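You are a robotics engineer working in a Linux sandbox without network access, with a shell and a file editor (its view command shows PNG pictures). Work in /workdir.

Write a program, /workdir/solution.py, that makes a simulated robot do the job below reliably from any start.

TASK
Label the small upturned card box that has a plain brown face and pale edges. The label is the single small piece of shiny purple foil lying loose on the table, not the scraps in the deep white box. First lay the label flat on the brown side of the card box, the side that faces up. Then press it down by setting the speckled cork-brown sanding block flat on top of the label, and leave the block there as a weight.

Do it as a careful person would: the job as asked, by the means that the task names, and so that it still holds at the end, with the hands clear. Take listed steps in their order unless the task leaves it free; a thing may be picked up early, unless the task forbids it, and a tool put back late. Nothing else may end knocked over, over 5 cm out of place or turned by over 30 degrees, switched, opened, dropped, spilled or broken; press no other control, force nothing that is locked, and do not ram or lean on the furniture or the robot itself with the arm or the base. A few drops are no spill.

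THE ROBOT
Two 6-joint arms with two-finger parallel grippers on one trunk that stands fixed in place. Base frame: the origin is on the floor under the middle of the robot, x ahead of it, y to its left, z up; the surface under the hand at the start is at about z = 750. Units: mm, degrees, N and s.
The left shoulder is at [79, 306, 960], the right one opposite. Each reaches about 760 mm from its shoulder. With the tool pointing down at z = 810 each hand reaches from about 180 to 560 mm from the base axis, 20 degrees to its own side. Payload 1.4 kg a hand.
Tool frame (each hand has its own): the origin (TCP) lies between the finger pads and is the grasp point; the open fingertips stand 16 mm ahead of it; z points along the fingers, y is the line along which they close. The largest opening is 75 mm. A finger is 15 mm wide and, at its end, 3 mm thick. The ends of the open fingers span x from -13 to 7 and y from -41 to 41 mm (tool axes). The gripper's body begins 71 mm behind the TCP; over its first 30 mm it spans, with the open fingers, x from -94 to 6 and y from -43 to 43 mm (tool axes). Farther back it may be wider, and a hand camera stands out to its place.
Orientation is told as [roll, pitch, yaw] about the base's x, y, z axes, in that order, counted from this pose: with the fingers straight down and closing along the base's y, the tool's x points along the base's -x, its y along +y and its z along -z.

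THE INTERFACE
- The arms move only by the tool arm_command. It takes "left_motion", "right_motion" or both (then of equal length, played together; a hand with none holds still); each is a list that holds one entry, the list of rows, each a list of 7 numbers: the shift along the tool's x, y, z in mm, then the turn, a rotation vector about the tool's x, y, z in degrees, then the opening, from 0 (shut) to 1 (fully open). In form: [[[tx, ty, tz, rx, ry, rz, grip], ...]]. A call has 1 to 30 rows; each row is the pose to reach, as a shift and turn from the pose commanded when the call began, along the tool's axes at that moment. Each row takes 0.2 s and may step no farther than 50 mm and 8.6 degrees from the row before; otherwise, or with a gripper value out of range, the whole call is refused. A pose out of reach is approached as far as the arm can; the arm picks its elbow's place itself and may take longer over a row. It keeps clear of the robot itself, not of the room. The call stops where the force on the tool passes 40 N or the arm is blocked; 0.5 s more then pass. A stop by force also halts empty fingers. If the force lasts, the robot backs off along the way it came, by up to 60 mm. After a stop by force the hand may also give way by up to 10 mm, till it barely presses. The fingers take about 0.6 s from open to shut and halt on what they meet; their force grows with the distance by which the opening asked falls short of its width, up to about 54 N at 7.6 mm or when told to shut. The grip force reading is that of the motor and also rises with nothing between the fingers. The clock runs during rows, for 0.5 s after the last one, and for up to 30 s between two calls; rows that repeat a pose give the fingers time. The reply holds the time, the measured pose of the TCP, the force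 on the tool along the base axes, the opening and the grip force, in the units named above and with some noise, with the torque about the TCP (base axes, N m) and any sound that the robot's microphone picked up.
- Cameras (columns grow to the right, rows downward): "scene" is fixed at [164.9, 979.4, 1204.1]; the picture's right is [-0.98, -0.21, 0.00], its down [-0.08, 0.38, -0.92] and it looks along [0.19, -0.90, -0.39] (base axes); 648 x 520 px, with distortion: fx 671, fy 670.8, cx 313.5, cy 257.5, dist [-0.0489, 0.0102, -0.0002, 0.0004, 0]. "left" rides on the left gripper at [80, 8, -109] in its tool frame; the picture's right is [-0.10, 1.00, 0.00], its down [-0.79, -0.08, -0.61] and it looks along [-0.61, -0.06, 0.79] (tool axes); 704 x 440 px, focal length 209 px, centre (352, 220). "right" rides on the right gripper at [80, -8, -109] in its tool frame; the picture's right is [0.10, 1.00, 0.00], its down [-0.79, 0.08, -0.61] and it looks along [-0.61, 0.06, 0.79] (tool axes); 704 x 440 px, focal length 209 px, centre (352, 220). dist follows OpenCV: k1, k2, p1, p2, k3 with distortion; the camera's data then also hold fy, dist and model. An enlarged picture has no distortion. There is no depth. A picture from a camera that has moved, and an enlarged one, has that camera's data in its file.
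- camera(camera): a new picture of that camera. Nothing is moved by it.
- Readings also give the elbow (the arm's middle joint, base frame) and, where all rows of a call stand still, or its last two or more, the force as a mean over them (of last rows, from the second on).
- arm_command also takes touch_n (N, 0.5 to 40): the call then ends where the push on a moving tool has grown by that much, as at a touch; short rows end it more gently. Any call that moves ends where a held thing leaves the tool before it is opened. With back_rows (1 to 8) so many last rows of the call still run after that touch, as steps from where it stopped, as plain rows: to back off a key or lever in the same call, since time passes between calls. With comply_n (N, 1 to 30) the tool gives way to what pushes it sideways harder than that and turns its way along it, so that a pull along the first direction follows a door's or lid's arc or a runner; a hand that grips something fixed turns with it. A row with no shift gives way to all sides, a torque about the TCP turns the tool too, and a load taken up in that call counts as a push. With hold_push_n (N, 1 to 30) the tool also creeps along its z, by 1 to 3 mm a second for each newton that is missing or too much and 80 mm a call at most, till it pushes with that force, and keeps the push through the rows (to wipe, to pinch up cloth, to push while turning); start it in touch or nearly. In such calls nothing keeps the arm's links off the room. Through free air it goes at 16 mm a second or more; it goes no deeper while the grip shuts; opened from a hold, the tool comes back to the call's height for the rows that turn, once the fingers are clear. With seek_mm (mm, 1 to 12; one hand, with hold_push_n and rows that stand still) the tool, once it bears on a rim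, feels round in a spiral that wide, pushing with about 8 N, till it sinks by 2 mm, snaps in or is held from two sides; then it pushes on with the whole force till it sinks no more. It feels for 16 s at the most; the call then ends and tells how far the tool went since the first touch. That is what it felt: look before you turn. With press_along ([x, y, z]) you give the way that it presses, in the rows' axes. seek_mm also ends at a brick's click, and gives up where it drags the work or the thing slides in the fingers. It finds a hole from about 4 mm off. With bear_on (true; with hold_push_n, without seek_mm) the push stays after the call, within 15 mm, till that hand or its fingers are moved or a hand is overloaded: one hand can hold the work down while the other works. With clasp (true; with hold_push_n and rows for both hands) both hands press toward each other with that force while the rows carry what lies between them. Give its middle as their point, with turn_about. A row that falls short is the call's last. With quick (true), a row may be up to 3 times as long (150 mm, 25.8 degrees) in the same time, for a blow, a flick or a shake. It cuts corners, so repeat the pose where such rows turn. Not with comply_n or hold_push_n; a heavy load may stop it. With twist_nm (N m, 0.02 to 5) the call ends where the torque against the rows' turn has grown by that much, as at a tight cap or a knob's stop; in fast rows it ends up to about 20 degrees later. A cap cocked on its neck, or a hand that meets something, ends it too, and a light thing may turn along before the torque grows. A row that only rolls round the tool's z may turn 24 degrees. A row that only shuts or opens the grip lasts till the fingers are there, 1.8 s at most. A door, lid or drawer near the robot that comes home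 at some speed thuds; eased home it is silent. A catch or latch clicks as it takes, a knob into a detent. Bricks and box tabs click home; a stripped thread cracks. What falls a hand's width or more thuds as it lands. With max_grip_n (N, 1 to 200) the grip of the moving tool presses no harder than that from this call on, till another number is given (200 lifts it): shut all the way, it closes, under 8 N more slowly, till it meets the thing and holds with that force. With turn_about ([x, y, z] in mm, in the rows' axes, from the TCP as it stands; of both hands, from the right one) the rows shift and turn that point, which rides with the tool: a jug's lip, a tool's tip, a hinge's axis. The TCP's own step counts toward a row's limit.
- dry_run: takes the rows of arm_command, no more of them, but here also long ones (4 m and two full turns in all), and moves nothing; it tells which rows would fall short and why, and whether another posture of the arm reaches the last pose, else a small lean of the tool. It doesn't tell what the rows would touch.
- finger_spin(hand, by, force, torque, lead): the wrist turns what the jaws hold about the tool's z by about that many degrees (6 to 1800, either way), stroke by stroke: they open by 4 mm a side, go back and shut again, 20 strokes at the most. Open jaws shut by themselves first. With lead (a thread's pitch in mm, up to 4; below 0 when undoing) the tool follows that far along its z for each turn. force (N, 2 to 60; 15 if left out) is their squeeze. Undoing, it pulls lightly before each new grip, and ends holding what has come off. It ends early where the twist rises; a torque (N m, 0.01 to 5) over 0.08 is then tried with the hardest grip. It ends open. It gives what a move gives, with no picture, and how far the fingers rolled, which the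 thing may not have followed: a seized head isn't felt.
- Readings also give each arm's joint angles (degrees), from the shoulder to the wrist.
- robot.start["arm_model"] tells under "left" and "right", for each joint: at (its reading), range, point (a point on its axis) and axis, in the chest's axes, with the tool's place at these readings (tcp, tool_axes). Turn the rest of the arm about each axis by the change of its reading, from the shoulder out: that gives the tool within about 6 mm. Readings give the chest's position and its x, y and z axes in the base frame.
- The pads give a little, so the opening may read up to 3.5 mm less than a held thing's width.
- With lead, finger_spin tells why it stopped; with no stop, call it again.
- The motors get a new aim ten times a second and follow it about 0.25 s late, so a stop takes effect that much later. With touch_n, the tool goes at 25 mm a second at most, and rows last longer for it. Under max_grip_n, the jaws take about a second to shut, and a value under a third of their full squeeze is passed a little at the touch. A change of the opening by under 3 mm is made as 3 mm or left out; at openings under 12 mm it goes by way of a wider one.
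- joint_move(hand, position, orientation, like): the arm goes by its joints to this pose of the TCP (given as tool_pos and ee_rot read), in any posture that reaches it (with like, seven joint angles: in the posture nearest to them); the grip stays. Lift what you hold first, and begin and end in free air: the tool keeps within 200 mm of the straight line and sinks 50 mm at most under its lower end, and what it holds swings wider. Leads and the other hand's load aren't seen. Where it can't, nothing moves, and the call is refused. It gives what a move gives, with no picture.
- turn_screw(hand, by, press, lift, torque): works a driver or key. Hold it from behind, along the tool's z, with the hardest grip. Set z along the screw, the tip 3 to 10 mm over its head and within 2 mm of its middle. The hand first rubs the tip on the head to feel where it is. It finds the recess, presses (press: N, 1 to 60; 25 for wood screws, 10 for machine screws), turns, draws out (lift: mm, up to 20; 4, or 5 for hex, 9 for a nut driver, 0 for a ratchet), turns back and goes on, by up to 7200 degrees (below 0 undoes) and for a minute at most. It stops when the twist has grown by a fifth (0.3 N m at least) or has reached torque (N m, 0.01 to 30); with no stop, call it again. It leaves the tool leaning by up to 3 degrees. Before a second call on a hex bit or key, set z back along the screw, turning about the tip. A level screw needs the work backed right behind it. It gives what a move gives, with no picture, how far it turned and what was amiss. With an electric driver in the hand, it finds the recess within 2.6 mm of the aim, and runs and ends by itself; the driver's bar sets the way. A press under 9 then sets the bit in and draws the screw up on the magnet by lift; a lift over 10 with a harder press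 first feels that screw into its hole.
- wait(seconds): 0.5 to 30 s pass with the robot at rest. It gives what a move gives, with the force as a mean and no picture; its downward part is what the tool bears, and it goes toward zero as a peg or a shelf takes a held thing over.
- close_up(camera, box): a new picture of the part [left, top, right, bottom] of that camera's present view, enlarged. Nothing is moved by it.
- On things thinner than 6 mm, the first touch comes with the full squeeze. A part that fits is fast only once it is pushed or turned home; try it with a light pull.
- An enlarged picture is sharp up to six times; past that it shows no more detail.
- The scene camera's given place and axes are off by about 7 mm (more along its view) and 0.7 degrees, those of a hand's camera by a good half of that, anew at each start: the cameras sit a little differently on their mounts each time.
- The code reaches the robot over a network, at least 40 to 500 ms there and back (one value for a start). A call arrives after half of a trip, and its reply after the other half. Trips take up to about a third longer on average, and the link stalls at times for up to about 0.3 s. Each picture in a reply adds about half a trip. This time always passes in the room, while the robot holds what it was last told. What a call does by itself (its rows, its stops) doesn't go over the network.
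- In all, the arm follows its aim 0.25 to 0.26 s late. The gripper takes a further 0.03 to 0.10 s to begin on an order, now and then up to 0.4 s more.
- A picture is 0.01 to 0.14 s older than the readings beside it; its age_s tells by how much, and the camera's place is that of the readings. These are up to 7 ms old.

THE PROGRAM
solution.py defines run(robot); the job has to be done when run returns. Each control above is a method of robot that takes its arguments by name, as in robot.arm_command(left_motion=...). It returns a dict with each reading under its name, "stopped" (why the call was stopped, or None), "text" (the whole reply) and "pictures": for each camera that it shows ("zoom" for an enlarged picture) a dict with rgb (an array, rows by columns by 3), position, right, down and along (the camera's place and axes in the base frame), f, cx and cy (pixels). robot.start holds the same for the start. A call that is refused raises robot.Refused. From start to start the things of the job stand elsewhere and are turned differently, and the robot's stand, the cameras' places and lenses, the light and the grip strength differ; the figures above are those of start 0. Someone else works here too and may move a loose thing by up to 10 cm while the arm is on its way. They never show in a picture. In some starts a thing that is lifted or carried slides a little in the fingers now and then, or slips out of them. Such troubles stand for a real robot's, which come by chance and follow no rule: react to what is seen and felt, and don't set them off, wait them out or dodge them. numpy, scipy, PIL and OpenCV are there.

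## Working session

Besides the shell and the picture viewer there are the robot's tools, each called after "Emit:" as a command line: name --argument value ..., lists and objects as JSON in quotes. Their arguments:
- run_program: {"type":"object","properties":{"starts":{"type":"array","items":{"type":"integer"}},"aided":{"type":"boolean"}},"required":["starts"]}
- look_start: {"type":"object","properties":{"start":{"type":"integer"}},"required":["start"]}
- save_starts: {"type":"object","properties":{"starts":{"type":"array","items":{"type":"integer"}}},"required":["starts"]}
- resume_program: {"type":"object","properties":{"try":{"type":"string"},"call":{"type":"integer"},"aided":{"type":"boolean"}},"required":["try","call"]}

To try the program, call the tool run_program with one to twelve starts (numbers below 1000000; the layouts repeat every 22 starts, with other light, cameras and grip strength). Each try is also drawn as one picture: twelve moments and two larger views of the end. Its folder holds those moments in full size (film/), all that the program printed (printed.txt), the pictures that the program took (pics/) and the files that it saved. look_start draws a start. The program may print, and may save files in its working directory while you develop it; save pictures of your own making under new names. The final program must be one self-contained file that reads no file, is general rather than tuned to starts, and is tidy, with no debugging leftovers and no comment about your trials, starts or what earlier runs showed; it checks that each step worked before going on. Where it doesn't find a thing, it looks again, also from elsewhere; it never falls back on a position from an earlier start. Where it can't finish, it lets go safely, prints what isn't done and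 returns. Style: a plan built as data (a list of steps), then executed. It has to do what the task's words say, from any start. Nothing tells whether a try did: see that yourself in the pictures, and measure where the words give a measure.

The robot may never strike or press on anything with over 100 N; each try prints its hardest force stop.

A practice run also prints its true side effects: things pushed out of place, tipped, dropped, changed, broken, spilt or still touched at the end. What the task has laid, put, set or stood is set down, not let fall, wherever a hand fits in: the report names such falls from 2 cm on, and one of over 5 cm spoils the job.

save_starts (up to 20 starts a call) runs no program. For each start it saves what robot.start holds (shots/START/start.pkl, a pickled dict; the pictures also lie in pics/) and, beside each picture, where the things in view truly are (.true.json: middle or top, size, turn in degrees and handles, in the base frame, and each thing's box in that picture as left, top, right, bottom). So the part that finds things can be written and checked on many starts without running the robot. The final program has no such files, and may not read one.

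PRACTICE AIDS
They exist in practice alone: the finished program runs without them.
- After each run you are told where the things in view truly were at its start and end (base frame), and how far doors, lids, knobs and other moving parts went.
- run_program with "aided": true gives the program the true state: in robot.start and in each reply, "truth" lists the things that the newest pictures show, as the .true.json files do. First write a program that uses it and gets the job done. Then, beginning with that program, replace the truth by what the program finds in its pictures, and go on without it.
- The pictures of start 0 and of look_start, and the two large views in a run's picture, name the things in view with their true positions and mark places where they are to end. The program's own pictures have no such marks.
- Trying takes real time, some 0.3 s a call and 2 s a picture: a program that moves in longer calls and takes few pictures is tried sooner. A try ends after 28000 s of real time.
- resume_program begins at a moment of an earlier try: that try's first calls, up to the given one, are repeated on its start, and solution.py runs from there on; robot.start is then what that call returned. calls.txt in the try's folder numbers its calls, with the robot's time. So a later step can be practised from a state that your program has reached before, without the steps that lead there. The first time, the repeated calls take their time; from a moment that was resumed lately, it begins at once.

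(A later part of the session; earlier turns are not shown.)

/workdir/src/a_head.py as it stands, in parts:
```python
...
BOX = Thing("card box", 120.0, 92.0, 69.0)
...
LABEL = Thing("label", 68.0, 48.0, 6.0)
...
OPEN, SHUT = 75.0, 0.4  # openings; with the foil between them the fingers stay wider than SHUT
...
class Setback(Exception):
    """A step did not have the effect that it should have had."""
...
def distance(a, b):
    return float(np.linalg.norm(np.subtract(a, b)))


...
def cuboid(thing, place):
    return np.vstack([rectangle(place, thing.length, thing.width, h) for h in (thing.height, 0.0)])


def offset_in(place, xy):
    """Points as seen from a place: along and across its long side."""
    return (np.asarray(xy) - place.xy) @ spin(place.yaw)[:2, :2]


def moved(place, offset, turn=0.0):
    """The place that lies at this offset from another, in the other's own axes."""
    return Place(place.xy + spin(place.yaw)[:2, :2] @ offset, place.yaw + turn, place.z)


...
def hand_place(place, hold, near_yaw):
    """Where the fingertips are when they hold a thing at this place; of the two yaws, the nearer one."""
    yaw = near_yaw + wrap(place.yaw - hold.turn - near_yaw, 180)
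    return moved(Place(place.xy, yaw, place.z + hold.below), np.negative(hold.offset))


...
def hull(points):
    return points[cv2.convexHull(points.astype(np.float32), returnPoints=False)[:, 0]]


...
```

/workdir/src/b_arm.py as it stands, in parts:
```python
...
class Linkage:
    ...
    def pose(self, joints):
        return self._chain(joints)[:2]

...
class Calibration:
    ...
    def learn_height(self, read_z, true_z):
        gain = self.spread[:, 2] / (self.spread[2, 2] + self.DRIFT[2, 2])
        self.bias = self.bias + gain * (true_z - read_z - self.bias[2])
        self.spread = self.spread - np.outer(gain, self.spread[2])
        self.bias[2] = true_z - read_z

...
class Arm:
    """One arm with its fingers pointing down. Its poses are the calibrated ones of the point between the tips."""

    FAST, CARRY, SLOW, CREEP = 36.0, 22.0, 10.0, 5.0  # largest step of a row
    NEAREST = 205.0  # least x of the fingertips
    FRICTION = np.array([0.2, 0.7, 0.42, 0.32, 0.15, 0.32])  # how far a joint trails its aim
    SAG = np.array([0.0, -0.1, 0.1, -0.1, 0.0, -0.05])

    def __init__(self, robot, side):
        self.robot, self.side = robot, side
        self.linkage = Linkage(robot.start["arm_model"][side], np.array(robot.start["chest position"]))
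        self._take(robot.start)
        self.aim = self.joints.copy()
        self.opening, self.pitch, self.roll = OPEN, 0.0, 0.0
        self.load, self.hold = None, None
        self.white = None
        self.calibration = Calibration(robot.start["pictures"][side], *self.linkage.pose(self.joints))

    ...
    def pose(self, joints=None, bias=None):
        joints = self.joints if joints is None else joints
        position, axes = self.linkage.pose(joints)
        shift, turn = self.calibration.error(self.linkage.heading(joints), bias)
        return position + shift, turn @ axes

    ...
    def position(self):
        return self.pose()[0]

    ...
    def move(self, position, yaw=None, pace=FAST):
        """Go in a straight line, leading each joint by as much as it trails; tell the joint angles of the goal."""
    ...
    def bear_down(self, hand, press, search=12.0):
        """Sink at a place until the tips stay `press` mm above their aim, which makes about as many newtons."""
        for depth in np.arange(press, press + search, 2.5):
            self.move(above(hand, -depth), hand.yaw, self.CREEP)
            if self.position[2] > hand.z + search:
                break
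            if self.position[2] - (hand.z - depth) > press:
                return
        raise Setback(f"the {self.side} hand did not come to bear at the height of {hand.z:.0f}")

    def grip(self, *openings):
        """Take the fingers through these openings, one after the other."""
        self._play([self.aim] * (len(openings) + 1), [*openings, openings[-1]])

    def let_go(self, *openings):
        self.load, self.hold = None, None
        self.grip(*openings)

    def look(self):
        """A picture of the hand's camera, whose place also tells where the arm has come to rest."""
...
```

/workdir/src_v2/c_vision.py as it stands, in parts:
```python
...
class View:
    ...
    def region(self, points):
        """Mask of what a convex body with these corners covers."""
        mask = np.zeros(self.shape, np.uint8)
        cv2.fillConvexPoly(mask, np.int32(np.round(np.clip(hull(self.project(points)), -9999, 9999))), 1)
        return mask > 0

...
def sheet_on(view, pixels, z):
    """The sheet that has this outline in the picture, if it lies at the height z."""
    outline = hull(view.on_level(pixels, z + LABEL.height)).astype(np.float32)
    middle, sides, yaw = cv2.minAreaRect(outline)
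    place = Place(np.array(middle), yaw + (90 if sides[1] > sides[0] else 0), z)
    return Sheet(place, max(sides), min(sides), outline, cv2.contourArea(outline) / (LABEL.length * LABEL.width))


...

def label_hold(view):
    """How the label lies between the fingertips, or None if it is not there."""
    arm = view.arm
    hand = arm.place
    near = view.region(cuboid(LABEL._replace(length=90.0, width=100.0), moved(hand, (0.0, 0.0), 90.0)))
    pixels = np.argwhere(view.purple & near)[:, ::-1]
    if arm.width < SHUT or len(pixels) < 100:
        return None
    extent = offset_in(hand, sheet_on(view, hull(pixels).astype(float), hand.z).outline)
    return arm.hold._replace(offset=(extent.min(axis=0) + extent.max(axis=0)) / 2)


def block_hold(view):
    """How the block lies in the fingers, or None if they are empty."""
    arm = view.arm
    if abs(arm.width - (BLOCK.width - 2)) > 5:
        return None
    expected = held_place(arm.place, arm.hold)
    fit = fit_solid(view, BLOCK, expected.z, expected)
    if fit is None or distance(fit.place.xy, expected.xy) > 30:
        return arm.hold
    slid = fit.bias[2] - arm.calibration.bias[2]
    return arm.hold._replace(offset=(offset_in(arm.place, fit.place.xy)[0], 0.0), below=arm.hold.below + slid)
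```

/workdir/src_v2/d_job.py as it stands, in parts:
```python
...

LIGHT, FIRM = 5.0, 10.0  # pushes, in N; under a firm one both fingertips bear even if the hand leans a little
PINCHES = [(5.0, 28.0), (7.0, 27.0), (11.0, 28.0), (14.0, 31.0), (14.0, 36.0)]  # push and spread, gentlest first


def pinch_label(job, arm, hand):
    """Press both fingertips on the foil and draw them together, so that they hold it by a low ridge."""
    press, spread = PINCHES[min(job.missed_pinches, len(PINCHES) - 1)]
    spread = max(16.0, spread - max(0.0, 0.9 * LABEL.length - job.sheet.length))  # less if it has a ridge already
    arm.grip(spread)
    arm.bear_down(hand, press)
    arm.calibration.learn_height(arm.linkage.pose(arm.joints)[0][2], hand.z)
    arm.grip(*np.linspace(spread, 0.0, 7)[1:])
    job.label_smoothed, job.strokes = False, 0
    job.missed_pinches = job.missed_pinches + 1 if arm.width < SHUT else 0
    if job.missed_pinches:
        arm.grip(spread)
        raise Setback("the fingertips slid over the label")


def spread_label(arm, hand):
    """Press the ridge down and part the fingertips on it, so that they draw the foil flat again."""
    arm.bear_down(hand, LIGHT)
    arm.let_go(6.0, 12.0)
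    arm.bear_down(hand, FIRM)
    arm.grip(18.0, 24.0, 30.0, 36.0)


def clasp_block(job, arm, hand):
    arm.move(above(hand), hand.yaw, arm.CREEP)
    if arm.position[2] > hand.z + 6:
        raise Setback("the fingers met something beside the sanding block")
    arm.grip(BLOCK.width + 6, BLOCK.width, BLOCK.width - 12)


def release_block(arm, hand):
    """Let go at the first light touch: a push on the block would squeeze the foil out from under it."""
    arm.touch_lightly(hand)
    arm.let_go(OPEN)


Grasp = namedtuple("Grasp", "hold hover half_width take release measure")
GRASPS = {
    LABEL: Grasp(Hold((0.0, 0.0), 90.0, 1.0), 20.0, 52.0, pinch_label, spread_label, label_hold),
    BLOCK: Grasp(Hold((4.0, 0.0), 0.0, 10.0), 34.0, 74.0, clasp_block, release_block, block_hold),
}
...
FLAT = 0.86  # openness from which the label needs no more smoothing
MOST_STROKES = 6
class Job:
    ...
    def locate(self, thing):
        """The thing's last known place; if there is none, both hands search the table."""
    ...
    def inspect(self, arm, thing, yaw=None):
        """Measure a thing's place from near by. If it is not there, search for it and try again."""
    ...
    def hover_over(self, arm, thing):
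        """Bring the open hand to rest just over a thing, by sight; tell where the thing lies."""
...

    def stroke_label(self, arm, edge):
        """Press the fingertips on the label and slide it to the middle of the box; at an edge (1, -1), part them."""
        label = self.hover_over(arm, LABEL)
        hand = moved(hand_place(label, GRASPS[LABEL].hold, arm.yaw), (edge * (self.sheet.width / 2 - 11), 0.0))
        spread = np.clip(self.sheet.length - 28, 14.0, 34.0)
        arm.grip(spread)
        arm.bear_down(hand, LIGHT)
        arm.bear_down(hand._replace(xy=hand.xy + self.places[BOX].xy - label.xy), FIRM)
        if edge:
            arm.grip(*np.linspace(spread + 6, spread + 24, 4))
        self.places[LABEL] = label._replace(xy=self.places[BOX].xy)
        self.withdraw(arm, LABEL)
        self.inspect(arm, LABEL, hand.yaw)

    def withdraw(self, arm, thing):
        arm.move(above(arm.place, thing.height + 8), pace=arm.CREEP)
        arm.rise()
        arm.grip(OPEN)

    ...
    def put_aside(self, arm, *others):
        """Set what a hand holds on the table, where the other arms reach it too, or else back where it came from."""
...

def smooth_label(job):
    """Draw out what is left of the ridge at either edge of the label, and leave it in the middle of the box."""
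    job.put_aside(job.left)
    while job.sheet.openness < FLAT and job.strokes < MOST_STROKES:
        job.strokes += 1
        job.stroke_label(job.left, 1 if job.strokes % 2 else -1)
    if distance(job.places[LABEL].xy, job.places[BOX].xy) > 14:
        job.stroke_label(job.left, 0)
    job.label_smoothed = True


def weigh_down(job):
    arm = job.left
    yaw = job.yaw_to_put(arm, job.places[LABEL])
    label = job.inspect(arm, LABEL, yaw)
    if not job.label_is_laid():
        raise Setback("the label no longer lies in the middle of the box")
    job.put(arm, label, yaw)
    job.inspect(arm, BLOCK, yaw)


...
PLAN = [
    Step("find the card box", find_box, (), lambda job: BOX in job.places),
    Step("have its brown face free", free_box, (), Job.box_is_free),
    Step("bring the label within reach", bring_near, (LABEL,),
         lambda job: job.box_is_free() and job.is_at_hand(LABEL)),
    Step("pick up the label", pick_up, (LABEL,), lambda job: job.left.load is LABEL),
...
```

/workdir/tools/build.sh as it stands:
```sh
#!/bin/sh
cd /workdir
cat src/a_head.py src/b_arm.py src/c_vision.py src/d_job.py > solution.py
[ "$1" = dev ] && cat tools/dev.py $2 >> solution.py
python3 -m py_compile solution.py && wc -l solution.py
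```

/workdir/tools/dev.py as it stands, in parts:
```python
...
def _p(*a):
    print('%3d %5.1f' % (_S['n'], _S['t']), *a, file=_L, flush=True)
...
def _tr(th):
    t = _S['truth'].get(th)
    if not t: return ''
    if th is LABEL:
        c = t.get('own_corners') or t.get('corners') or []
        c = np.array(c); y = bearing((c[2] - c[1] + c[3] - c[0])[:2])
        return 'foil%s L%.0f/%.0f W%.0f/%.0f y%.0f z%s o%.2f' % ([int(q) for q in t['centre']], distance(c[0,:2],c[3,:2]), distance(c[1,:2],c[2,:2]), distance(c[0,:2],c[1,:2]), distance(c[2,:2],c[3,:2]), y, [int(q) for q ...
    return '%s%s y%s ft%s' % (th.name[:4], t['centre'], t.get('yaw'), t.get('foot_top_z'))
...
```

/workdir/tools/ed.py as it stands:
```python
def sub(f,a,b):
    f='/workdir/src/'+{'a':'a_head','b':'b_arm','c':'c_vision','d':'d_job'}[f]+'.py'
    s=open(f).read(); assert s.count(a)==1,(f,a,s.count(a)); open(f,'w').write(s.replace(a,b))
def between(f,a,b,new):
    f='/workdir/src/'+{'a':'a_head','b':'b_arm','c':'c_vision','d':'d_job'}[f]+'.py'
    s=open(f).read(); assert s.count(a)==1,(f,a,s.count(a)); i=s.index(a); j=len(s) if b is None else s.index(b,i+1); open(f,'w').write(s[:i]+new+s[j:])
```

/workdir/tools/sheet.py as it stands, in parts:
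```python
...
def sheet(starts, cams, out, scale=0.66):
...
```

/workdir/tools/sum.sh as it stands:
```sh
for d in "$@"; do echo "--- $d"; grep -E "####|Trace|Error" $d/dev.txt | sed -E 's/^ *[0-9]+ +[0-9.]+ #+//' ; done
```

```bash
cd /workdir; PYTHONPATH=tools python3 - <<'E'
from ed import *
sub('b','self.opening, self.pitch, self.roll = OPEN, 0.0, 0.0','self.opening, self.pitch, self.roll = OPEN, 0.0, self.LEVEL')
sub('b','''    SAG = np.array([0.0, -0.1, 0.1, -0.1, 0.0, -0.05])
''','''    SAG = np.array([0.0, -0.1, 0.1, -0.1, 0.0, -0.05])
    LEVEL = -0.6  # roll at which the two fingertips bear about alike
''')
sub('b','''            if self.position[2] - (hand.z - depth) > press:
                return
''','''            if self.position[2] - (hand.z - depth) > press:
                return
            hand = hand._replace(xy=self.position[:2])  # a sideways pull would tilt the hand
''')
between('c','def label_hold(view):','def block_hold','''def label_offset(view):
    """The middle of the foil round the fingertips, as seen from them, or None if there is none."""
    hand = view.arm.place
    near = view.region(cuboid(LABEL._replace(length=100.0, width=110.0), hand))
    pixels = np.argwhere(view.purple & near)[:, ::-1]
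    if len(pixels) < 100:
        return None
    extent = offset_in(hand, sheet_on(view, hull(pixels).astype(float), hand.z).outline)
    return (extent.min(axis=0) + extent.max(axis=0)) / 2


def label_hold(view):
    """How the label lies between the fingertips, or None if it is not there."""
    offset = label_offset(view)
    return None if offset is None or view.arm.width < SHUT else view.arm.hold._replace(offset=offset)


''')
between('d','LIGHT, FIRM =','def clasp_block','''LIGHT, FIRM = 5.0, 10.0  # pushes, in N
PINCHES = [(5.0, 28.0), (6.0, 28.0), (7.0, 28.0), (10.0, 28.0), (14.0, 31.0), (14.0, 36.0)]  # push and spread


def rub(arm, opening):
    """Move the fingertips on the label. If it follows one of them, that one bears harder and is eased for next time."""
    travel, before = opening - arm.opening, label_offset(arm.look())
    arm.grip(*np.linspace(arm.opening, opening, round(abs(travel) / 5) + 1)[1:])
    after = label_offset(arm.look())
    if before is not None and after is not None:
        arm.roll = np.clip(arm.roll + 0.7 * np.clip(2 * (after[1] - before[1]) / travel, -1, 1), -3.0, 2.0)


def draw_out(arm, hand, opening):
    """Press firmly where the fingertips rest and part them, so that they draw the foil between them flat."""
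    arm.bear_down(hand._replace(xy=arm.position[:2]), FIRM)
    rub(arm, opening)


def pinch_label(job, arm, hand):
    """Press both fingertips on the foil and draw them together, so that they hold it by a low ridge."""
    press, spread = PINCHES[min(job.missed_pinches, len(PINCHES) - 1)]
    spread = max(16.0, spread - max(0.0, 0.9 * LABEL.length - job.sheet.length))  # less if it has a ridge already
    arm.grip(spread)
    arm.bear_down(hand, press)
    arm.calibration.learn_height(arm.linkage.pose(arm.joints)[0][2], hand.z)
    rub(arm, 0.0)
    job.label_smoothed, job.strokes = False, 0
    job.missed_pinches = job.missed_pinches + 1 if arm.width < SHUT else 0
    if job.missed_pinches:
        arm.grip(spread)
        raise Setback("the fingertips slid over the label")


def spread_label(arm, hand):
    arm.bear_down(hand, LIGHT)
    arm.let_go(6.0, 12.0)
    draw_out(arm, hand, 36.0)


''')
between('d','    def stroke_label(self, arm, edge):','    def withdraw','''    def stroke_label(self, arm, edge):
        """Draw the label flat along an edge (1, -1), or else slide it to the middle of the box."""
        label = self.hover_over(arm, LABEL)
        hand = moved(hand_place(label, GRASPS[LABEL].hold, arm.yaw), (edge * (self.sheet.width / 2 - 11), 0.0))
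        arm.grip(np.clip(self.sheet.length - 28, 14.0, 34.0))
        arm.bear_down(hand, LIGHT)
        if edge:
            draw_out(arm, hand, arm.opening + 20)
        else:
            arm.move([*(hand.xy + 1.3 * (self.places[BOX].xy - label.xy)), hand.z - LIGHT], hand.yaw, arm.CREEP)
        self.withdraw(arm, LABEL)
        self.inspect(arm, LABEL, hand.yaw)

''')
between('d','def smooth_label(job):','def weigh_down','''def smooth_label(job):
    """Draw out what is left of the ridge at either edge of the label, and keep it in the middle of the box."""
    job.put_aside(job.left)
    for _ in range(2 * MOST_STROKES):
        if distance(job.locate(LABEL).xy, job.locate(BOX).xy) > 14:
            job.stroke_label(job.left, 0)
        elif job.sheet.openness < FLAT and job.strokes < MOST_STROKES:
            job.strokes += 1
            job.stroke_label(job.left, 1 if job.strokes % 2 else -1)
    job.label_smoothed = True


''')
E
cat >> tools/dev.py <<'E'
_rub = rub
def rub(arm, opening):
    def C(): return np.array(_S['truth'][LABEL]['own_corners'], float)
    r0, A, o0 = arm.roll, arm.pose()[1], arm.opening; c = A[:2, 1]; h0 = arm.position
    try: a = np.sort(C()[:, :2] @ c)
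    except Exception: return _rub(arm, opening)
    _rub(arm, opening); b = np.sort(C()[:, :2] @ c); h = (arm.position - h0)[:2] @ c
    _p('#### RUB %.0f>%.0f roll %.1f meas %.1f true share %.1f seen %.1f gain %.0f hand %.0f' % (o0, opening, r0, np.degrees(A[2, 1]), 2 * ((b - a).mean() - h) / (opening - o0), (arm.roll - r0) / 0.7, (b - a)[2:].mean() - (b - a)[:2].mean(), h), re.sub(r' z\[.*?\]', '', _tr(LABEL)))
import re
E
cat > tools/x21.py <<'E'

PLAN[:] = PLAN[:6]
E
sh tools/build.sh dev tools/x21.py
```

```text
1313 solution.py
```

Emit:
run_program --starts '[56,52,46,45,47,34]' --aided true

```text
start 56: the program ran to its end; ended at 98 s after 70 calls; force stops 0; side effects: none; picture: runs/041_start56/film.png
truly, at the start (base frame, mm): offcut of foil middle [275.0, 55.0, 754.0], its own corners [[233.0, 61.0, 761.0], [256.0, 19.0, 754.0], [317.0, 50.0, 756.0], [292.0, 91.0, 760.0]], 100% lying open; upturned card box middle [264.0, 207.0, 784.0], turned 153.0 degrees; sanding block middle [400.0, -86.0, 765.0], turned 89.0 degrees; wooden pot middle [390.0, 38.0, 758.0], turned -50.0 degrees; swivel lid middle [447.0, 193.0, 780.0], turned to 128.7 degrees (shut 0.0, open 135.0); wooden pot middle [448.0, 128.0, 761.0], turned -80.0 degrees; wooden box middle [269.0, 480.0, 846.0], turned 159.0 degrees; wooden box middle [450.0, 105.0, 763.0], turned -86.0 degrees; swivel lid middle [273.0, 496.0, 851.0], turned to -0.0 degrees (shut 0.0, open 135.0); wooden pot lid middle [507.0, -138.0, 782.0], turned -108.0 degrees; swivel lid middle [397.0, 506.0, 866.0], turned to -0.0 degrees (shut 0.0, open 135.0); wooden pot middle [499.0, -134.0, 762.0], turned 8.0 degrees; wooden pot middle [505.0, -159.0, 779.0], turned -115.0 degrees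; free end of the tape middle [233.0, -328.0, 828.0], slid to 0.0 (shut 0.0, open 45.0); wooden box middle [397.0, 506.0, 849.0], turned -157.0 degrees; tape roll middle [317.0, -326.0, 808.0], turned to 0.0 degrees (shut 0.0, open 360.0)
truly, at the end (base frame, mm): offcut of foil middle [272.0, 212.0, 822.0], its own corners [[235.0, 201.0, 824.0], [275.0, 175.0, 822.0], [309.0, 219.0, 824.0], [273.0, 252.0, 822.0]], 98% lying open; upturned card box middle [264.0, 208.0, 784.0], turned 153.0 degrees; sanding block middle [400.0, -86.0, 765.0], turned 89.0 degrees; free end of the tape middle [233.0, -328.0, 828.0], slid to 0.0 (shut 0.0, open 45.0); tape roll middle [317.0, -326.0, 808.0], turned to 0.0 degrees (shut 0.0, open 360.0); swivel lid middle [447.0, 193.0, 780.0], turned to 128.7 degrees (shut 0.0, open 135.0); ball of spoilt foil middle [449.0, -406.0, 910.0], turned 98.0 degrees; red tape dispenser middle [305.0, -326.0, 798.0], turned -89.0 degrees; wooden pot middle [448.0, 128.0, 761.0], turned -80.0 degrees; wooden box middle [450.0, 105.0, 763.0], turned -86.0 degrees; wooden pot middle [390.0, 38.0, 758.0], turned -50.0 degrees; small patterned box middle [282.0, -397.0, 758.0], turned -92.0 degrees; offcut of foil middle [461.0, -466.0, 933.0], its own corners [[422.0, -427.0, 920.0], [449.0, -521.0, 932.0], [502.0, -505.0, 946.0], [476.0, -413.0, 927.0]], 100% lying open; ball of spoilt foil middle [498.0, -393.0, 910.0], turned 51.0 degrees; red gift box lid middle [286.0, -516.0, 783.0], turned -93.0 degrees; wooden box middle [269.0, 480.0, 846.0], turned 159.0 degrees
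truly, parts that move: swivel lid turns from 0 (shut) to 135 (open) degrees: 128.7 at the start, 128.7 to 128.7 on the way, 128.7 at the end; swivel lid turns from 0 (shut) to 135 (open) degrees: -0 at the start, -0 to -0 on the way, -0 at the end; swivel lid turns from 0 (shut) to 135 (open) degrees: -0 at the start, -0 to -0 on the way, -0 at the end; free end of the tape slides from 0 (shut) to 45 (open) mm: 0 at the start, 0 to 0 on the way, 0 at the end; tape roll turns from 0 (shut) to 360 (open) degrees: 0 at the start, 0 to 0 on the way, 0 at the end; swivel lid turns from 0 (shut) to 135 (open) degrees: 0 at the start, 0 to 0 on the way, 0 at the end; swivel lid turns from 0 (shut) to 135 (open) degrees: 0 at the start, 0 to 0 on the way, 0 at the end; swivel lid turns from 0 (shut) to 135 (open) degrees: 128.7 at the start, 128.7 to 128.7 on the way, 128.7 at the end
Done: the label lies on the box, under the sanding block.

start 52: the program ran to its end; ended at 243 s after 157 calls; force stops 0; side effects: none; picture: runs/041_start52/film.png
truly, at the start (base frame, mm): offcut of foil middle [425.0, 205.0, 754.0], its own corners [[383.0, 211.0, 761.0], [406.0, 169.0, 754.0], [467.0, 200.0, 756.0], [442.0, 241.0, 760.0]], 100% lying open; upturned card box middle [437.0, 332.0, 784.0], turned -3.0 degrees; sanding block middle [432.0, 104.0, 765.0], turned 85.0 degrees; free end of the tape middle [383.0, -178.0, 828.0], slid to 0.0 (shut 0.0, open 45.0); tape roll middle [467.0, -176.0, 808.0], turned to 0.0 degrees (shut 0.0, open 360.0); red tape dispenser middle [455.0, -176.0, 798.0], turned -89.0 degrees; small patterned box middle [432.0, -247.0, 758.0], turned -92.0 degrees; wooden pot middle [540.0, 188.0, 758.0], turned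 -50.0 degrees; swivel lid middle [598.0, 343.0, 780.0], turned to 128.7 degrees (shut 0.0, open 135.0); wooden box middle [419.0, 630.0, 846.0], turned 159.0 degrees; wooden pot middle [598.0, 278.0, 761.0], turned -80.0 degrees; wooden box middle [600.0, 255.0, 763.0], turned -86.0 degrees; swivel lid middle [423.0, 646.0, 851.0], turned to -0.0 degrees (shut 0.0, open 135.0); ball of spoilt foil middle [599.0, -256.0, 910.0], turned 98.0 degrees; swivel lid middle [356.0, 662.0, 810.0], turned to -0.0 degrees (shut 0.0, open 135.0); red gift box lid middle [436.0, -366.0, 783.0], turned -93.0 degrees
truly, at the end (base frame, mm): offcut of foil middle [442.0, 344.0, 822.0], its own corners [[414.0, 323.0, 824.0], [461.0, 311.0, 822.0], [469.0, 371.0, 820.0], [421.0, 374.0, 826.0]], 94% lying open; upturned card box middle [437.0, 332.0, 784.0], turned -3.0 degrees; sanding block middle [432.0, 104.0, 765.0], turned 85.0 degrees; swivel lid middle [598.0, 343.0, 780.0], turned to 128.7 degrees (shut 0.0, open 135.0); wooden pot middle [598.0, 278.0, 761.0], turned -80.0 degrees; wooden box middle [600.0, 255.0, 763.0], turned -86.0 degrees; wooden pot middle [540.0, 188.0, 758.0], turned -50.0 degrees; free end of the tape middle [383.0, -178.0, 828.0], slid to 0.0 (shut 0.0, open 45.0); red gift box lid middle [436.0, -366.0, 783.0], turned -93.0 degrees; red gift box middle [436.0, -366.0, 770.0], turned -93.0 degrees; small patterned box middle [432.0, -247.0, 758.0], turned -92.0 degrees; tape roll middle [467.0, -176.0, 808.0], turned to 0.0 degrees (shut 0.0, open 360.0); red tape dispenser middle [455.0, -176.0, 798.0], turned -89.0 degrees; wrapped parcel middle [785.0, 327.0, 834.0], turned -89.0 degrees; wrapped parcel middle [783.0, 326.0, 801.0], turned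 -90.0 degrees; swivel lid middle [547.0, 656.0, 866.0], turned to -0.0 degrees (shut 0.0, open 135.0)
truly, parts that move: free end of the tape slides from 0 (shut) to 45 (open) mm: 0 at the start, 0 to 0 on the way, 0 at the end; tape roll turns from 0 (shut) to 360 (open) degrees: 0 at the start, 0 to 0 on the way, 0 at the end; swivel lid turns from 0 (shut) to 135 (open) degrees: 128.7 at the start, 128.7 to 128.7 on the way, 128.7 at the end; swivel lid turns from 0 (shut) to 135 (open) degrees: -0 at the start, -0 to -0 on the way, -0 at the end; swivel lid turns from 0 (shut) to 135 (open) degrees: -0 at the start, -0 to -0 on the way, -0 at the end; lattice lid turns from 0 (shut) to 100 (open) degrees: -0 at the start, -0 to -0 on the way, -0 at the end; swivel lid turns from 0 (shut) to 135 (open) degrees: -0 at the start, -0 to -0 on the way, -0 at the end; swivel lid turns from 0 (shut) to 135 (open) degrees: 128.7 at the start, 128.7 to 128.7 on the way, 128.7 at the end
pick up the label: the fingertips slid over the label
Done: the label lies on the box, under the sanding block.

start 46: the program ran to its end; ended at 337 s after 174 calls; force stops 0; side effects: none; picture: runs/041_start46/film.png
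truly, at the start (base frame, mm): offcut of foil middle [375.0, 155.0, 754.0], its own corners [[333.0, 161.0, 761.0], [356.0, 119.0, 754.0], [417.0, 150.0, 756.0], [392.0, 191.0, 760.0]], 100% lying open; upturned card box middle [433.0, 331.0, 784.0], turned 101.0 degrees; sanding block middle [450.0, -41.0, 765.0], turned -135.0 degrees; free end of the tape middle [333.0, -228.0, 828.0], slid to 0.0 (shut 0.0, open 45.0); tape roll middle [417.0, -226.0, 808.0], turned to 0.0 degrees (shut 0.0, open 360.0); red tape dispenser middle [405.0, -226.0, 798.0], turned -89.0 degrees; wooden box middle [369.0, 580.0, 846.0], turned 159.0 degrees; swivel lid middle [373.0, 596.0, 851.0], turned to -0.0 degrees (shut 0.0, open 135.0); swivel lid middle [548.0, 293.0, 780.0], turned to 128.7 degrees (shut 0.0, open 135.0); swivel lid middle [306.0, 612.0, 810.0], turned to -0.0 degrees (shut 0.0, open 135.0); wooden pot middle [490.0, 138.0, 758.0], turned -50.0 degrees; small patterned box middle [382.0, -297.0, 758.0], turned -92.0 degrees; wooden pot middle [548.0, 228.0, 761.0], turned -80.0 degrees; wooden box middle [307.0, 628.0, 809.0], turned 169.0 degrees; swivel lid middle [497.0, 606.0, 866.0], turned to -0.0 degrees (shut 0.0, open 135.0); wooden box middle [550.0, 205.0, 763.0], turned -86.0 degrees
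truly, at the end (base frame, mm): offcut of foil middle [445.0, 334.0, 821.0], its own corners [[425.0, 362.0, 823.0], [411.0, 316.0, 822.0], [473.0, 308.0, 820.0], [473.0, 357.0, 823.0]], 82% lying open; upturned card box middle [435.0, 332.0, 784.0], turned 101.0 degrees; sanding block middle [450.0, -41.0, 765.0], turned -135.0 degrees; swivel lid middle [548.0, 293.0, 780.0], turned to 128.7 degrees (shut 0.0, open 135.0); free end of the tape middle [333.0, -228.0, 828.0], slid to 0.0 (shut 0.0, open 45.0); wooden pot middle [548.0, 228.0, 761.0], turned -80.0 degrees; wooden box middle [550.0, 205.0, 763.0], turned -86.0 degrees; wooden pot middle [490.0, 138.0, 758.0], turned -50.0 degrees; red gift box lid middle [386.0, -416.0, 783.0], turned -93.0 degrees; tape roll middle [417.0, -226.0, 808.0], turned to 0.0 degrees (shut 0.0, open 360.0); small patterned box middle [382.0, -297.0, 758.0], turned -92.0 degrees; red tape dispenser middle [405.0, -226.0, 798.0], turned -89.0 degrees; wooden box middle [369.0, 580.0, 846.0], turned 159.0 degrees; ball of spoilt foil middle [549.0, -306.0, 910.0], turned 98.0 degrees; swivel lid middle [373.0, 596.0, 851.0], turned to -0.0 degrees (shut 0.0, open 135.0); offcut of foil middle [561.0, -366.0, 933.0], its own corners [[522.0, -327.0, 920.0], [549.0, -421.0, 932.0], [602.0, -405.0, 946.0], [576.0, -313.0, 927.0]], 100% lying open
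truly, parts that move: free end of the tape slides from 0 (shut) to 45 (open) mm: 0 at the start, 0 to 0 on the way, 0 at the end; tape roll turns from 0 (shut) to 360 (open) degrees: 0 at the start, 0 to 0 on the way, 0 at the end; swivel lid turns from 0 (shut) to 135 (open) degrees: -0 at the start, -0 to -0 on the way, -0 at the end; swivel lid turns from 0 (shut) to 135 (open) degrees: 128.7 at the start, 128.7 to 128.7 on the way, 128.7 at the end; swivel lid turns from 0 (shut) to 135 (open) degrees: -0 at the start, -0 to -0 on the way, -0 at the end; swivel lid turns from 0 (shut) to 135 (open) degrees: -0 at the start, -0 to -0 on the way, -0 at the end; swivel lid turns from 0 (shut) to 135 (open) degrees: 128.7 at the start, 128.7 to 128.7 on the way, 128.7 at the end
Done: the label lies on the box, under the sanding block.

start 45: the program ran to its end; ended at 314 s after 196 calls; force stops 0; side effects: none; picture: runs/041_start45/film.png
truly, at the start (base frame, mm): offcut of foil middle [325.0, -45.0, 754.0], its own corners [[283.0, -39.0, 761.0], [306.0, -81.0, 754.0], [367.0, -50.0, 756.0], [342.0, -9.0, 760.0]], 100% lying open; upturned card box middle [336.0, 166.0, 784.0], turned 174.0 degrees; sanding block middle [395.0, -168.0, 765.0], turned 115.0 degrees; swivel lid middle [497.0, 93.0, 780.0], turned to 128.7 degrees (shut 0.0, open 135.0); wooden pot middle [498.0, 28.0, 761.0], turned -80.0 degrees; wooden box middle [500.0, 5.0, 763.0], turned -86.0 degrees; wooden pot middle [440.0, -62.0, 758.0], turned -50.0 degrees; wooden box middle [319.0, 380.0, 846.0], turned 159.0 degrees; swivel lid middle [323.0, 396.0, 851.0], turned to -0.0 degrees (shut 0.0, open 135.0); free end of the tape middle [283.0, -428.0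, 828.0], slid to 0.0 (shut 0.0, open 45.0); tape roll middle [367.0, -426.0, 808.0], turned to 0.0 degrees (shut 0.0, open 360.0); swivel lid middle [447.0, 406.0, 866.0], turned to -0.0 degrees (shut 0.0, open 135.0); wooden box middle [447.0, 406.0, 849.0], turned -157.0 degrees; wooden box middle [360.0, 427.0, 823.0], turned -70.0 degrees; red tape dispenser middle [355.0, -426.0, 798.0], turned -89.0 degrees; wooden pot lid middle [557.0, -238.0, 782.0], turned -108.0 degrees
truly, at the end (base frame, mm): offcut of foil middle [335.0, 173.0, 822.0], its own corners [[318.0, 153.0, 822.0], [339.0, 141.0, 821.0], [363.0, 186.0, 819.0], [347.0, 191.0, 827.0]], 61% lying open; upturned card box middle [336.0, 166.0, 784.0], turned 174.0 degrees; sanding block middle [395.0, -168.0, 765.0], turned 115.0 degrees; free end of the tape middle [283.0, -428.0, 828.0], slid to 0.0 (shut 0.0, open 45.0); swivel lid middle [497.0, 93.0, 780.0], turned to 128.7 degrees (shut 0.0, open 135.0); tape roll middle [367.0, -426.0, 808.0], turned to 0.0 degrees (shut 0.0, open 360.0); wooden pot middle [498.0, 28.0, 761.0], turned -80.0 degrees; wooden box middle [500.0, 5.0, 763.0], turned -86.0 degrees; red tape dispenser middle [355.0, -426.0, 798.0], turned -89.0 degrees; wooden pot middle [440.0, -62.0, 758.0], turned -50.0 degrees; small patterned box middle [332.0, -497.0, 758.0], turned -92.0 degrees; wrapped parcel middle [685.0, 181.0, 834.0], turned -89.0 degrees; wrapped parcel middle [685.0, 77.0, 834.0], turned -89.0 degrees; wrapped parcel middle [683.0, 181.0, 801.0], turned -89.0 degrees; offcut of foil middle [511.0, -566.0, 933.0], its own corners [[472.0, -527.0, 920.0], [499.0, -621.0, 932.0], [552.0, -605.0, 946.0], [526.0, -513.0, 927.0]], 100% lying open;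 wrapped parcel middle [681.0, 181.0, 767.0], turned -89.0 degrees
truly, parts that move: swivel lid turns from 0 (shut) to 135 (open) degrees: 128.7 at the start, 128.7 to 128.7 on the way, 128.7 at the end; swivel lid turns from 0 (shut) to 135 (open) degrees: -0 at the start, -0 to -0 on the way, -0 at the end; free end of the tape slides from 0 (shut) to 45 (open) mm: 0 at the start, 0 to 0 on the way, 0 at the end; tape roll turns from 0 (shut) to 360 (open) degrees: 0 at the start, 0 to 0 on the way, 0 at the end; swivel lid turns from 0 (shut) to 135 (open) degrees: -0 at the start, -0 to -0 on the way, -0 at the end; swivel lid turns from 0 (shut) to 135 (open) degrees: 0 at the start, 0 to 0 on the way, 0 at the end; swivel lid turns from 0 (shut) to 135 (open) degrees: 128.7 at the start, 128.7 to 128.7 on the way, 128.7 at the end; swivel lid turns from 0 (shut) to 135 (open) degrees: -0 at the start, -0 to -0 on the way, -0 at the end
pick up the label: the fingertips slid over the label
Done: the label lies on the box, under the sanding block.

start 47: the program ran to its end; ended at 240 s after 154 calls; force stops 0; side effects: none; picture: runs/041_start47/film.png
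truly, at the start (base frame, mm): offcut of foil middle [425.0, 105.0, 754.0], its own corners [[383.0, 111.0, 761.0], [406.0, 69.0, 754.0], [467.0, 100.0, 756.0], [442.0, 141.0, 760.0]], 100% lying open; upturned card box middle [443.0, 364.0, 784.0], turned 34.0 degrees; sanding block middle [474.0, -93.0, 765.0], turned -74.0 degrees; wooden box middle [419.0, 530.0, 846.0], turned 159.0 degrees; swivel lid middle [423.0, 546.0, 851.0], turned to -0.0 degrees (shut 0.0, open 135.0); free end of the tape middle [383.0, -278.0, 828.0], slid to 0.0 (shut 0.0, open 45.0); swivel lid middle [356.0, 562.0, 810.0], turned to -0.0 degrees (shut 0.0, open 135.0); wooden box middle [357.0, 578.0, 809.0], turned 169.0 degrees; wooden pot middle [540.0, 88.0, 758.0], turned -50.0 degrees; swivel lid middle [358.0, 596.0, 809.0], turned to 0.0 degrees (shut 0.0, open 135.0); swivel lid middle [598.0, 243.0, 780.0], turned to 128.7 degrees (shut 0.0, open 135.0); tape roll middle [467.0, -276.0, 808.0], turned to 0.0 degrees (shut 0.0, open 360.0); wooden box middle [460.0, 577.0, 823.0], turned -70.0 degrees; red tape dispenser middle [455.0, -276.0, 798.0], turned -89.0 degrees; wooden box middle [359.0, 612.0, 809.0], turned 173.0 degrees; swivel lid middle [390.0, 621.0, 827.0], turned to -0.0 degrees (shut 0.0, open 135.0)
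truly, at the end (base frame, mm): offcut of foil middle [442.0, 370.0, 821.0], its own corners [[426.0, 335.0, 820.0], [472.0, 348.0, 829.0], [458.0, 405.0, 820.0], [413.0, 393.0, 822.0]], 92% lying open; upturned card box middle [443.0, 363.0, 784.0], turned 34.0 degrees; sanding block middle [474.0, -93.0, 765.0], turned -74.0 degrees; wooden box middle [419.0, 530.0, 846.0], turned 159.0 degrees; swivel lid middle [423.0, 546.0, 851.0], turned to -0.0 degrees (shut 0.0, open 135.0); free end of the tape middle [383.0, -278.0, 828.0], slid to 0.0 (shut 0.0, open 45.0); swivel lid middle [547.0, 556.0, 866.0], turned to -0.0 degrees (shut 0.0, open 135.0); wooden box middle [547.0, 556.0, 849.0], turned -157.0 degrees; swivel lid middle [598.0, 243.0, 780.0], turned to 128.7 degrees (shut 0.0, open 135.0); wooden box middle [460.0, 577.0, 823.0], turned -70.0 degrees; swivel lid middle [544.0, 553.0, 785.0], turned to 0.0 degrees (shut 0.0, open 135.0); swivel lid middle [536.0, 590.0, 833.0], turned to -0.0 degrees (shut 0.0, open 135.0); swivel lid middle [356.0, 562.0, 810.0], turned to -0.0 degrees (shut 0.0, open 135.0); wooden box middle [536.0, 590.0, 816.0], turned 14.0 degrees; wooden box middle [357.0, 578.0, 809.0], turned 169.0 degrees; wooden box middle [526.0, 615.0, 849.0], turned -158.0 degrees
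truly, parts that move: swivel lid turns from 0 (shut) to 135 (open) degrees: -0 at the start, -0 to -0 on the way, -0 at the end; free end of the tape slides from 0 (shut) to 45 (open) mm: 0 at the start, 0 to 0 on the way, 0 at the end; swivel lid turns from 0 (shut) to 135 (open) degrees: -0 at the start, -0 to -0 on the way, -0 at the end; swivel lid turns from 0 (shut) to 135 (open) degrees: 0 at the start, 0 to 0 on the way, 0 at the end; swivel lid turns from 0 (shut) to 135 (open) degrees: 128.7 at the start, 128.7 to 128.7 on the way, 128.7 at the end; tape roll turns from 0 (shut) to 360 (open) degrees: 0 at the start, 0 to 0 on the way, 0 at the end; swivel lid turns from 0 (shut) to 135 (open) degrees: -0 at the start, -0 to -0 on the way, -0 at the end; swivel lid turns from 0 (shut) to 135 (open) degrees: -0 at the start, -0 to -0 on the way, -0 at the end
Done: the label lies on the box, under the sanding block.

start 34: the program ran to its end; ended at 130 s after 84 calls; force stops 0; side effects: none; picture: runs/041_start34/film.png
truly, at the start (base frame, mm): offcut of foil middle [275.0, 55.0, 754.0], its own corners [[233.0, 61.0, 761.0], [256.0, 19.0, 754.0], [317.0, 50.0, 756.0], [292.0, 91.0, 760.0]], 100% lying open; upturned card box middle [264.0, 207.0, 784.0], turned 153.0 degrees; sanding block middle [400.0, -86.0, 765.0], turned 89.0 degrees; wooden pot middle [390.0, 38.0, 758.0], turned -50.0 degrees; wooden pot lid middle [507.0, -137.0, 782.0], turned -108.0 degrees; wooden pot middle [505.0, -159.0, 779.0], turned -115.0 degrees; swivel lid middle [447.0, 193.0, 780.0], turned to 128.7 degrees (shut 0.0, open 135.0); wooden pot lid middle [503.0, -192.0, 774.0], turned -87.0 degrees; tape roll middle [317.0, -326.0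, 808.0], turned to 0.0 degrees (shut 0.0, open 360.0); wooden pot middle [536.0, -150.0, 783.0], turned 123.0 degrees; free end of the tape middle [233.0, -328.0, 828.0], slid to 0.0 (shut 0.0, open 45.0); wooden pot middle [503.0, -227.0, 780.0], turned -95.0 degrees; wooden pot middle [535.0, -136.0, 762.0], turned 165.0 degrees; wooden pot lid middle [534.0, -177.0, 774.0], turned -86.0 degrees; red tape dispenser middle [305.0, -326.0, 798.0], turned -88.0 degrees; wooden pot middle [448.0, 128.0, 761.0], turned -80.0 degrees
truly, at the end (base frame, mm): offcut of foil middle [274.0, 210.0, 821.0], its own corners [[241.0, 200.0, 822.0], [277.0, 170.0, 823.0], [310.0, 227.0, 821.0], [266.0, 248.0, 819.0]], 96% lying open; upturned card box middle [264.0, 207.0, 784.0], turned 153.0 degrees; sanding block middle [400.0, -86.0, 765.0], turned 89.0 degrees; free end of the tape middle [233.0, -328.0, 828.0], slid to 0.0 (shut 0.0, open 45.0); tape roll middle [317.0, -326.0, 808.0], turned to 0.0 degrees (shut 0.0, open 360.0); swivel lid middle [447.0, 193.0, 780.0], turned to 128.7 degrees (shut 0.0, open 135.0); ball of spoilt foil middle [449.0, -406.0, 910.0], turned 98.0 degrees; red tape dispenser middle [305.0, -326.0, 798.0], turned -88.0 degrees; wooden pot middle [448.0, 128.0, 761.0], turned -80.0 degrees; pressed wad of spoilt foil middle [427.0, -441.0, 871.0], turned 46.0 degrees; pressed wad of spoilt foil middle [447.0, -405.0, 871.0], turned 34.0 degrees; wooden box middle [450.0, 105.0, 763.0], turned -86.0 degrees; wooden pot middle [390.0, 38.0, 758.0], turned -50.0 degrees; small patterned box middle [282.0, -397.0, 758.0], turned -92.0 degrees; offcut of foil middle [462.0, -466.0, 933.0], its own corners [[422.0, -427.0, 920.0], [449.0, -521.0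, 932.0], [502.0, -505.0, 946.0], [476.0, -413.0, 927.0]], 100% lying open; ball of spoilt foil middle [470.0, -453.0, 911.0], turned -168.0 degrees
truly, parts that move: swivel lid turns from 0 (shut) to 135 (open) degrees: 128.7 at the start, 128.7 to 128.7 on the way, 128.7 at the end; tape roll turns from 0 (shut) to 360 (open) degrees: 0 at the start, 0 to 0 on the way, 0 at the end; free end of the tape slides from 0 (shut) to 45 (open) mm: 0 at the start, 0 to 0 on the way, 0 at the end; swivel lid turns from 0 (shut) to 135 (open) degrees: 128.7 at the start, 128.7 to 128.7 on the way, 128.7 at the end; swivel lid turns from 0 (shut) to 135 (open) degrees: -0 at the start, -0 to -0 on the way, -0 at the end
Done: the label lies on the box, under the sanding block.
```

```bash
cd /workdir; sh tools/sum.sh runs/041* | grep -E "^---|RUB|END|RESYNC|!!!|Error" | sed -E 's/ z\[[^]]*\]//; s/ ft\[.*//' | cut -c1-140
```

```text
--- runs/041_start34
 RUB 28>0 roll -0.6 meas -0.6 true share -0.0 seen -0.1 gain -27 hand 0 foil[277, 53, 755] L49/31 W43/39 y14 o0.63
 RUB 12>36 roll -0.7 meas -0.6 true share -0.6 seen -0.8 gain 6 hand 6 foil[265, 202, 822] L57/52 W42/45 y57 o0.85
 RUB 31>51 roll -1.2 meas -0.9 true share 0.8 seen 0.9 gain 0 hand -5 foil[270, 204, 822] L58/54 W44/49 y60 o0.86
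 RUB 29>49 roll -0.6 meas -0.3 true share 0.8 seen 0.9 gain 0 hand -4 foil[271, 210, 822] L60/46 W47/48 y62 o0.86
 RUB 28>48 roll 0.1 meas 0.1 true share -0.2 seen -0.0 gain 7 hand 2 foil[275, 210, 820] L54/65 W48/50 y59 o0.98
 END t130 foil[274, 210, 821] L54/66 W47/49 y61 o0.96 card[264.0, 207.0, 784.0] y153.0
--- runs/041_start45
 RUB 28>0 roll -0.6 meas -0.4 true share 0.4 seen 0.4 gain -6 hand 0 foil[322, -48, 754] L66/55 W48/35 y34 o0.94
!!!!! pick up the label Setback('the fingertips slid over the label') foil[325, -48, 753] L66/55 W47/46 y41 o1.00
 RUB 28>0 roll -0.3 meas -0.3 true share -0.0 seen 0.2 gain -24 hand -1 foil[325, -50, 755] L45/31 W27/46 y40 o0.64
 RUB 12>36 roll -0.2 meas -0.4 true share -0.9 seen -0.9 gain 0 hand -0 foil[339, 152, 824] L51/33 W28/43 y93 o0.57
 RUB 22>42 roll -0.8 meas -1.1 true share -0.2 seen -0.0 gain 3 hand 0 foil[343, 150, 824] L51/36 W27/43 y92 o0.61
 RUB 21>41 roll -0.8 meas -0.8 true share 0.1 seen 0.0 gain 1 hand -1 foil[331, 172, 822] L55/35 W25/41 y68 o0.61
 RUB 24>44 roll -0.8 meas -0.6 true share 0.9 seen 0.7 gain 0 hand -1 foil[337, 179, 823] L55/37 W24/42 y54 o0.62
 RUB 23>43 roll -0.3 meas 0.1 true share 0.6 seen 0.2 gain 0 hand -1 foil[341, 183, 823] L55/37 W25/43 y54 o0.62
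 RUB 23>43 roll -0.1 meas -0.1 true share -0.1 seen -0.1 gain 3 hand -1 foil[337, 161, 822] L45/52 W24/20 y44 o0.57
 RUB 21>41 roll -0.2 meas -0.1 true share 0.9 seen 0.7 gain -0 hand -1 foil[336, 172, 822] L48/51 W25/17 y57 o0.59
 END t314 foil[335, 173, 822] L48/51 W24/17 y57 o0.61 card[336.0, 166.0, 784.0] y174.0
--- runs/041_start46
 RUB 28>0 roll -0.6 meas -0.5 true share -0.1 seen 0.1 gain -23 hand 2 foil[376, 156, 753] L40/47 W47/47 y20 o0.71
 RUB 12>36 roll -0.5 meas -0.3 true share 0.3 seen 0.4 gain 11 hand 2 foil[443, 330, 822] L50/62 W45/46 y11 o0.84
 RUB 31>51 roll -0.2 meas 0.1 true share -0.8 seen -0.6 gain 1 hand 1 foil[438, 325, 822] L50/61 W46/48 y8 o0.92
 RUB 31>51 roll -0.6 meas -0.2 true share 0.7 seen 0.5 gain -0 hand 3 foil[451, 330, 822] L49/60 W47/49 y1 o0.88
 RUB 30>50 roll -0.3 meas 0.1 true share -0.5 seen -0.3 gain 1 hand 2 foil[437, 328, 822] L49/63 W47/48 y-5 o0.84
 RUB 31>51 roll -0.5 meas -0.1 true share 0.9 seen 0.9 gain 1 hand 1 foil[450, 332, 822] L48/63 W47/49 y-6 o0.90
 RUB 31>51 roll 0.2 meas 0.3 true share -1.0 seen -0.8 gain -0 hand 3 foil[432, 332, 822] L48/62 W47/48 y-6 o0.90
 RUB 31>51 roll -0.4 meas 0.1 true share 0.8 seen 0.4 gain 1 hand 2 foil[445, 334, 822] L47/64 W48/49 y-7 o0.82
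 END t336 foil[445, 334, 821] L48/63 W48/49 y-7 o0.82 card[435.0, 332.0, 784.0] y101.0
--- runs/041_start47
 RUB 28>0 roll -0.6 meas -0.9 true share 0.1 seen -0.2 gain -28 hand 4 foil[428, 109, 754] L46/33 W50/32 y30 o0.62
 RUB 12>36 roll -0.7 meas -1.1 true share 0.7 seen 0.8 gain 4 hand -5 foil[446, 369, 823] L58/45 W49/31 y129 o0.83
 RUB 28>48 roll -0.2 meas -0.3 true share 0.7 seen 0.9 gain 6 hand -5 foil[447, 374, 823] L54/56 W49/36 y101 o0.79
 RUB 28>48 roll 0.5 meas 0.5 true share -0.8 seen -0.4 gain 2 hand 3 foil[447, 365, 822] L59/53 W48/45 y96 o0.86
 RUB 29>49 roll 0.3 meas 0.3 true share -0.7 seen -0.6 gain 2 hand 2 foil[455, 359, 822] L58/61 W48/47 y97 o0.90
 RUB 32>52 roll -0.2 meas -0.0 true share 0.9 seen 0.9 gain 0 hand -4 foil[452, 362, 822] L58/59 W47/47 y95 o0.89
 RUB 32>52 roll 0.4 meas 0.4 true share -1.0 seen -0.9 gain 0 hand 2 foil[460, 353, 822] L57/60 W49/46 y104 o0.92
 RUB 31>51 roll -0.3 meas -0.3 true share 0.8 seen 0.9 gain 0 hand -2 foil[443, 370, 822] L59/60 W49/46 y102 o0.93
 END t240 foil[442, 370, 821] L59/59 W48/47 y103 o0.92 card[443.0, 363.0, 784.0] y34.0
--- runs/041_start52
 RUB 28>0 roll -0.6 meas -0.4 true share -0.6 seen -0.7 gain -4 hand 0 foil[433, 210, 754] L63/61 W45/48 y25 o1.00
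!!!!! pick up the label Setback('the fingertips slid over the label') foil[425, 205, 753] L66/64 W45/47 y25 o1.00
 RUB 28>0 roll -1.1 meas -0.9 true share 0.0 seen 0.0 gain -30 hand 1 foil[425, 207, 755] L35/37 W47/49 y17 o0.61
 RUB 12>36 roll -1.1 meas -0.8 true share -0.4 seen -0.8 gain 9 hand 4 foil[441, 330, 822] L53/53 W45/45 y79 o0.80
 RUB 27>47 roll -1.6 meas -1.6 true share -0.7 seen -0.7 gain 3 hand 3 foil[442, 324, 822] L52/60 W48/44 y82 o0.84
 RUB 31>51 roll -2.1 meas -1.9 true share 1.0 seen 0.9 gain -1 hand -2 foil[440, 334, 823] L50/57 W48/48 y83 o0.86
 RUB 29>49 roll -1.5 meas -1.5 true share -0.9 seen -0.7 gain 0 hand 3 foil[442, 328, 822] L52/59 W48/46 y82 o0.90
 RUB 31>51 roll -2.0 meas -1.9 true share 0.9 seen 0.8 gain 0 hand -2 foil[441, 338, 822] L51/59 W49/48 y81 o0.86
 RUB 30>50 roll -1.4 meas -1.4 true share -0.9 seen -0.9 gain 1 hand 3 foil[444, 333, 822] L52/61 W49/47 y82 o0.86
 RUB 33>53 roll -2.0 meas -2.0 true share 1.0 seen 0.6 gain -0 hand -1 foil[443, 343, 822] L51/60 W47/48 y79 o0.86
 END t242 foil[442, 344, 822] L51/61 W49/48 y82 o0.94 card[437.0, 332.0, 784.0] y-3.0
--- runs/041_start56
 RUB 28>0 roll -0.6 meas -0.6 true share -0.2 seen -0.2 gain -32 hand 1 foil[278, 54, 756] L36/39 W35/45 y2 o0.64
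 RUB 12>36 roll -0.7 meas -0.8 true share -0.4 seen -0.6 gain 9 hand 5 foil[263, 203, 822] L57/50 W35/48 y48 o0.90
 RUB 33>53 roll -1.1 meas -1.0 true share 0.6 seen 1.0 gain 5 hand -4 foil[269, 205, 822] L57/58 W42/48 y51 o0.89
 RUB 32>52 roll -0.4 meas -0.2 true share 0.8 seen 0.8 gain 2 hand -3 foil[272, 212, 822] L64/56 W47/50 y54 o0.97
 END t98 foil[272, 212, 822] L64/56 W48/49 y53 o0.98 card[264.0, 208.0, 784.0] y153.0
```

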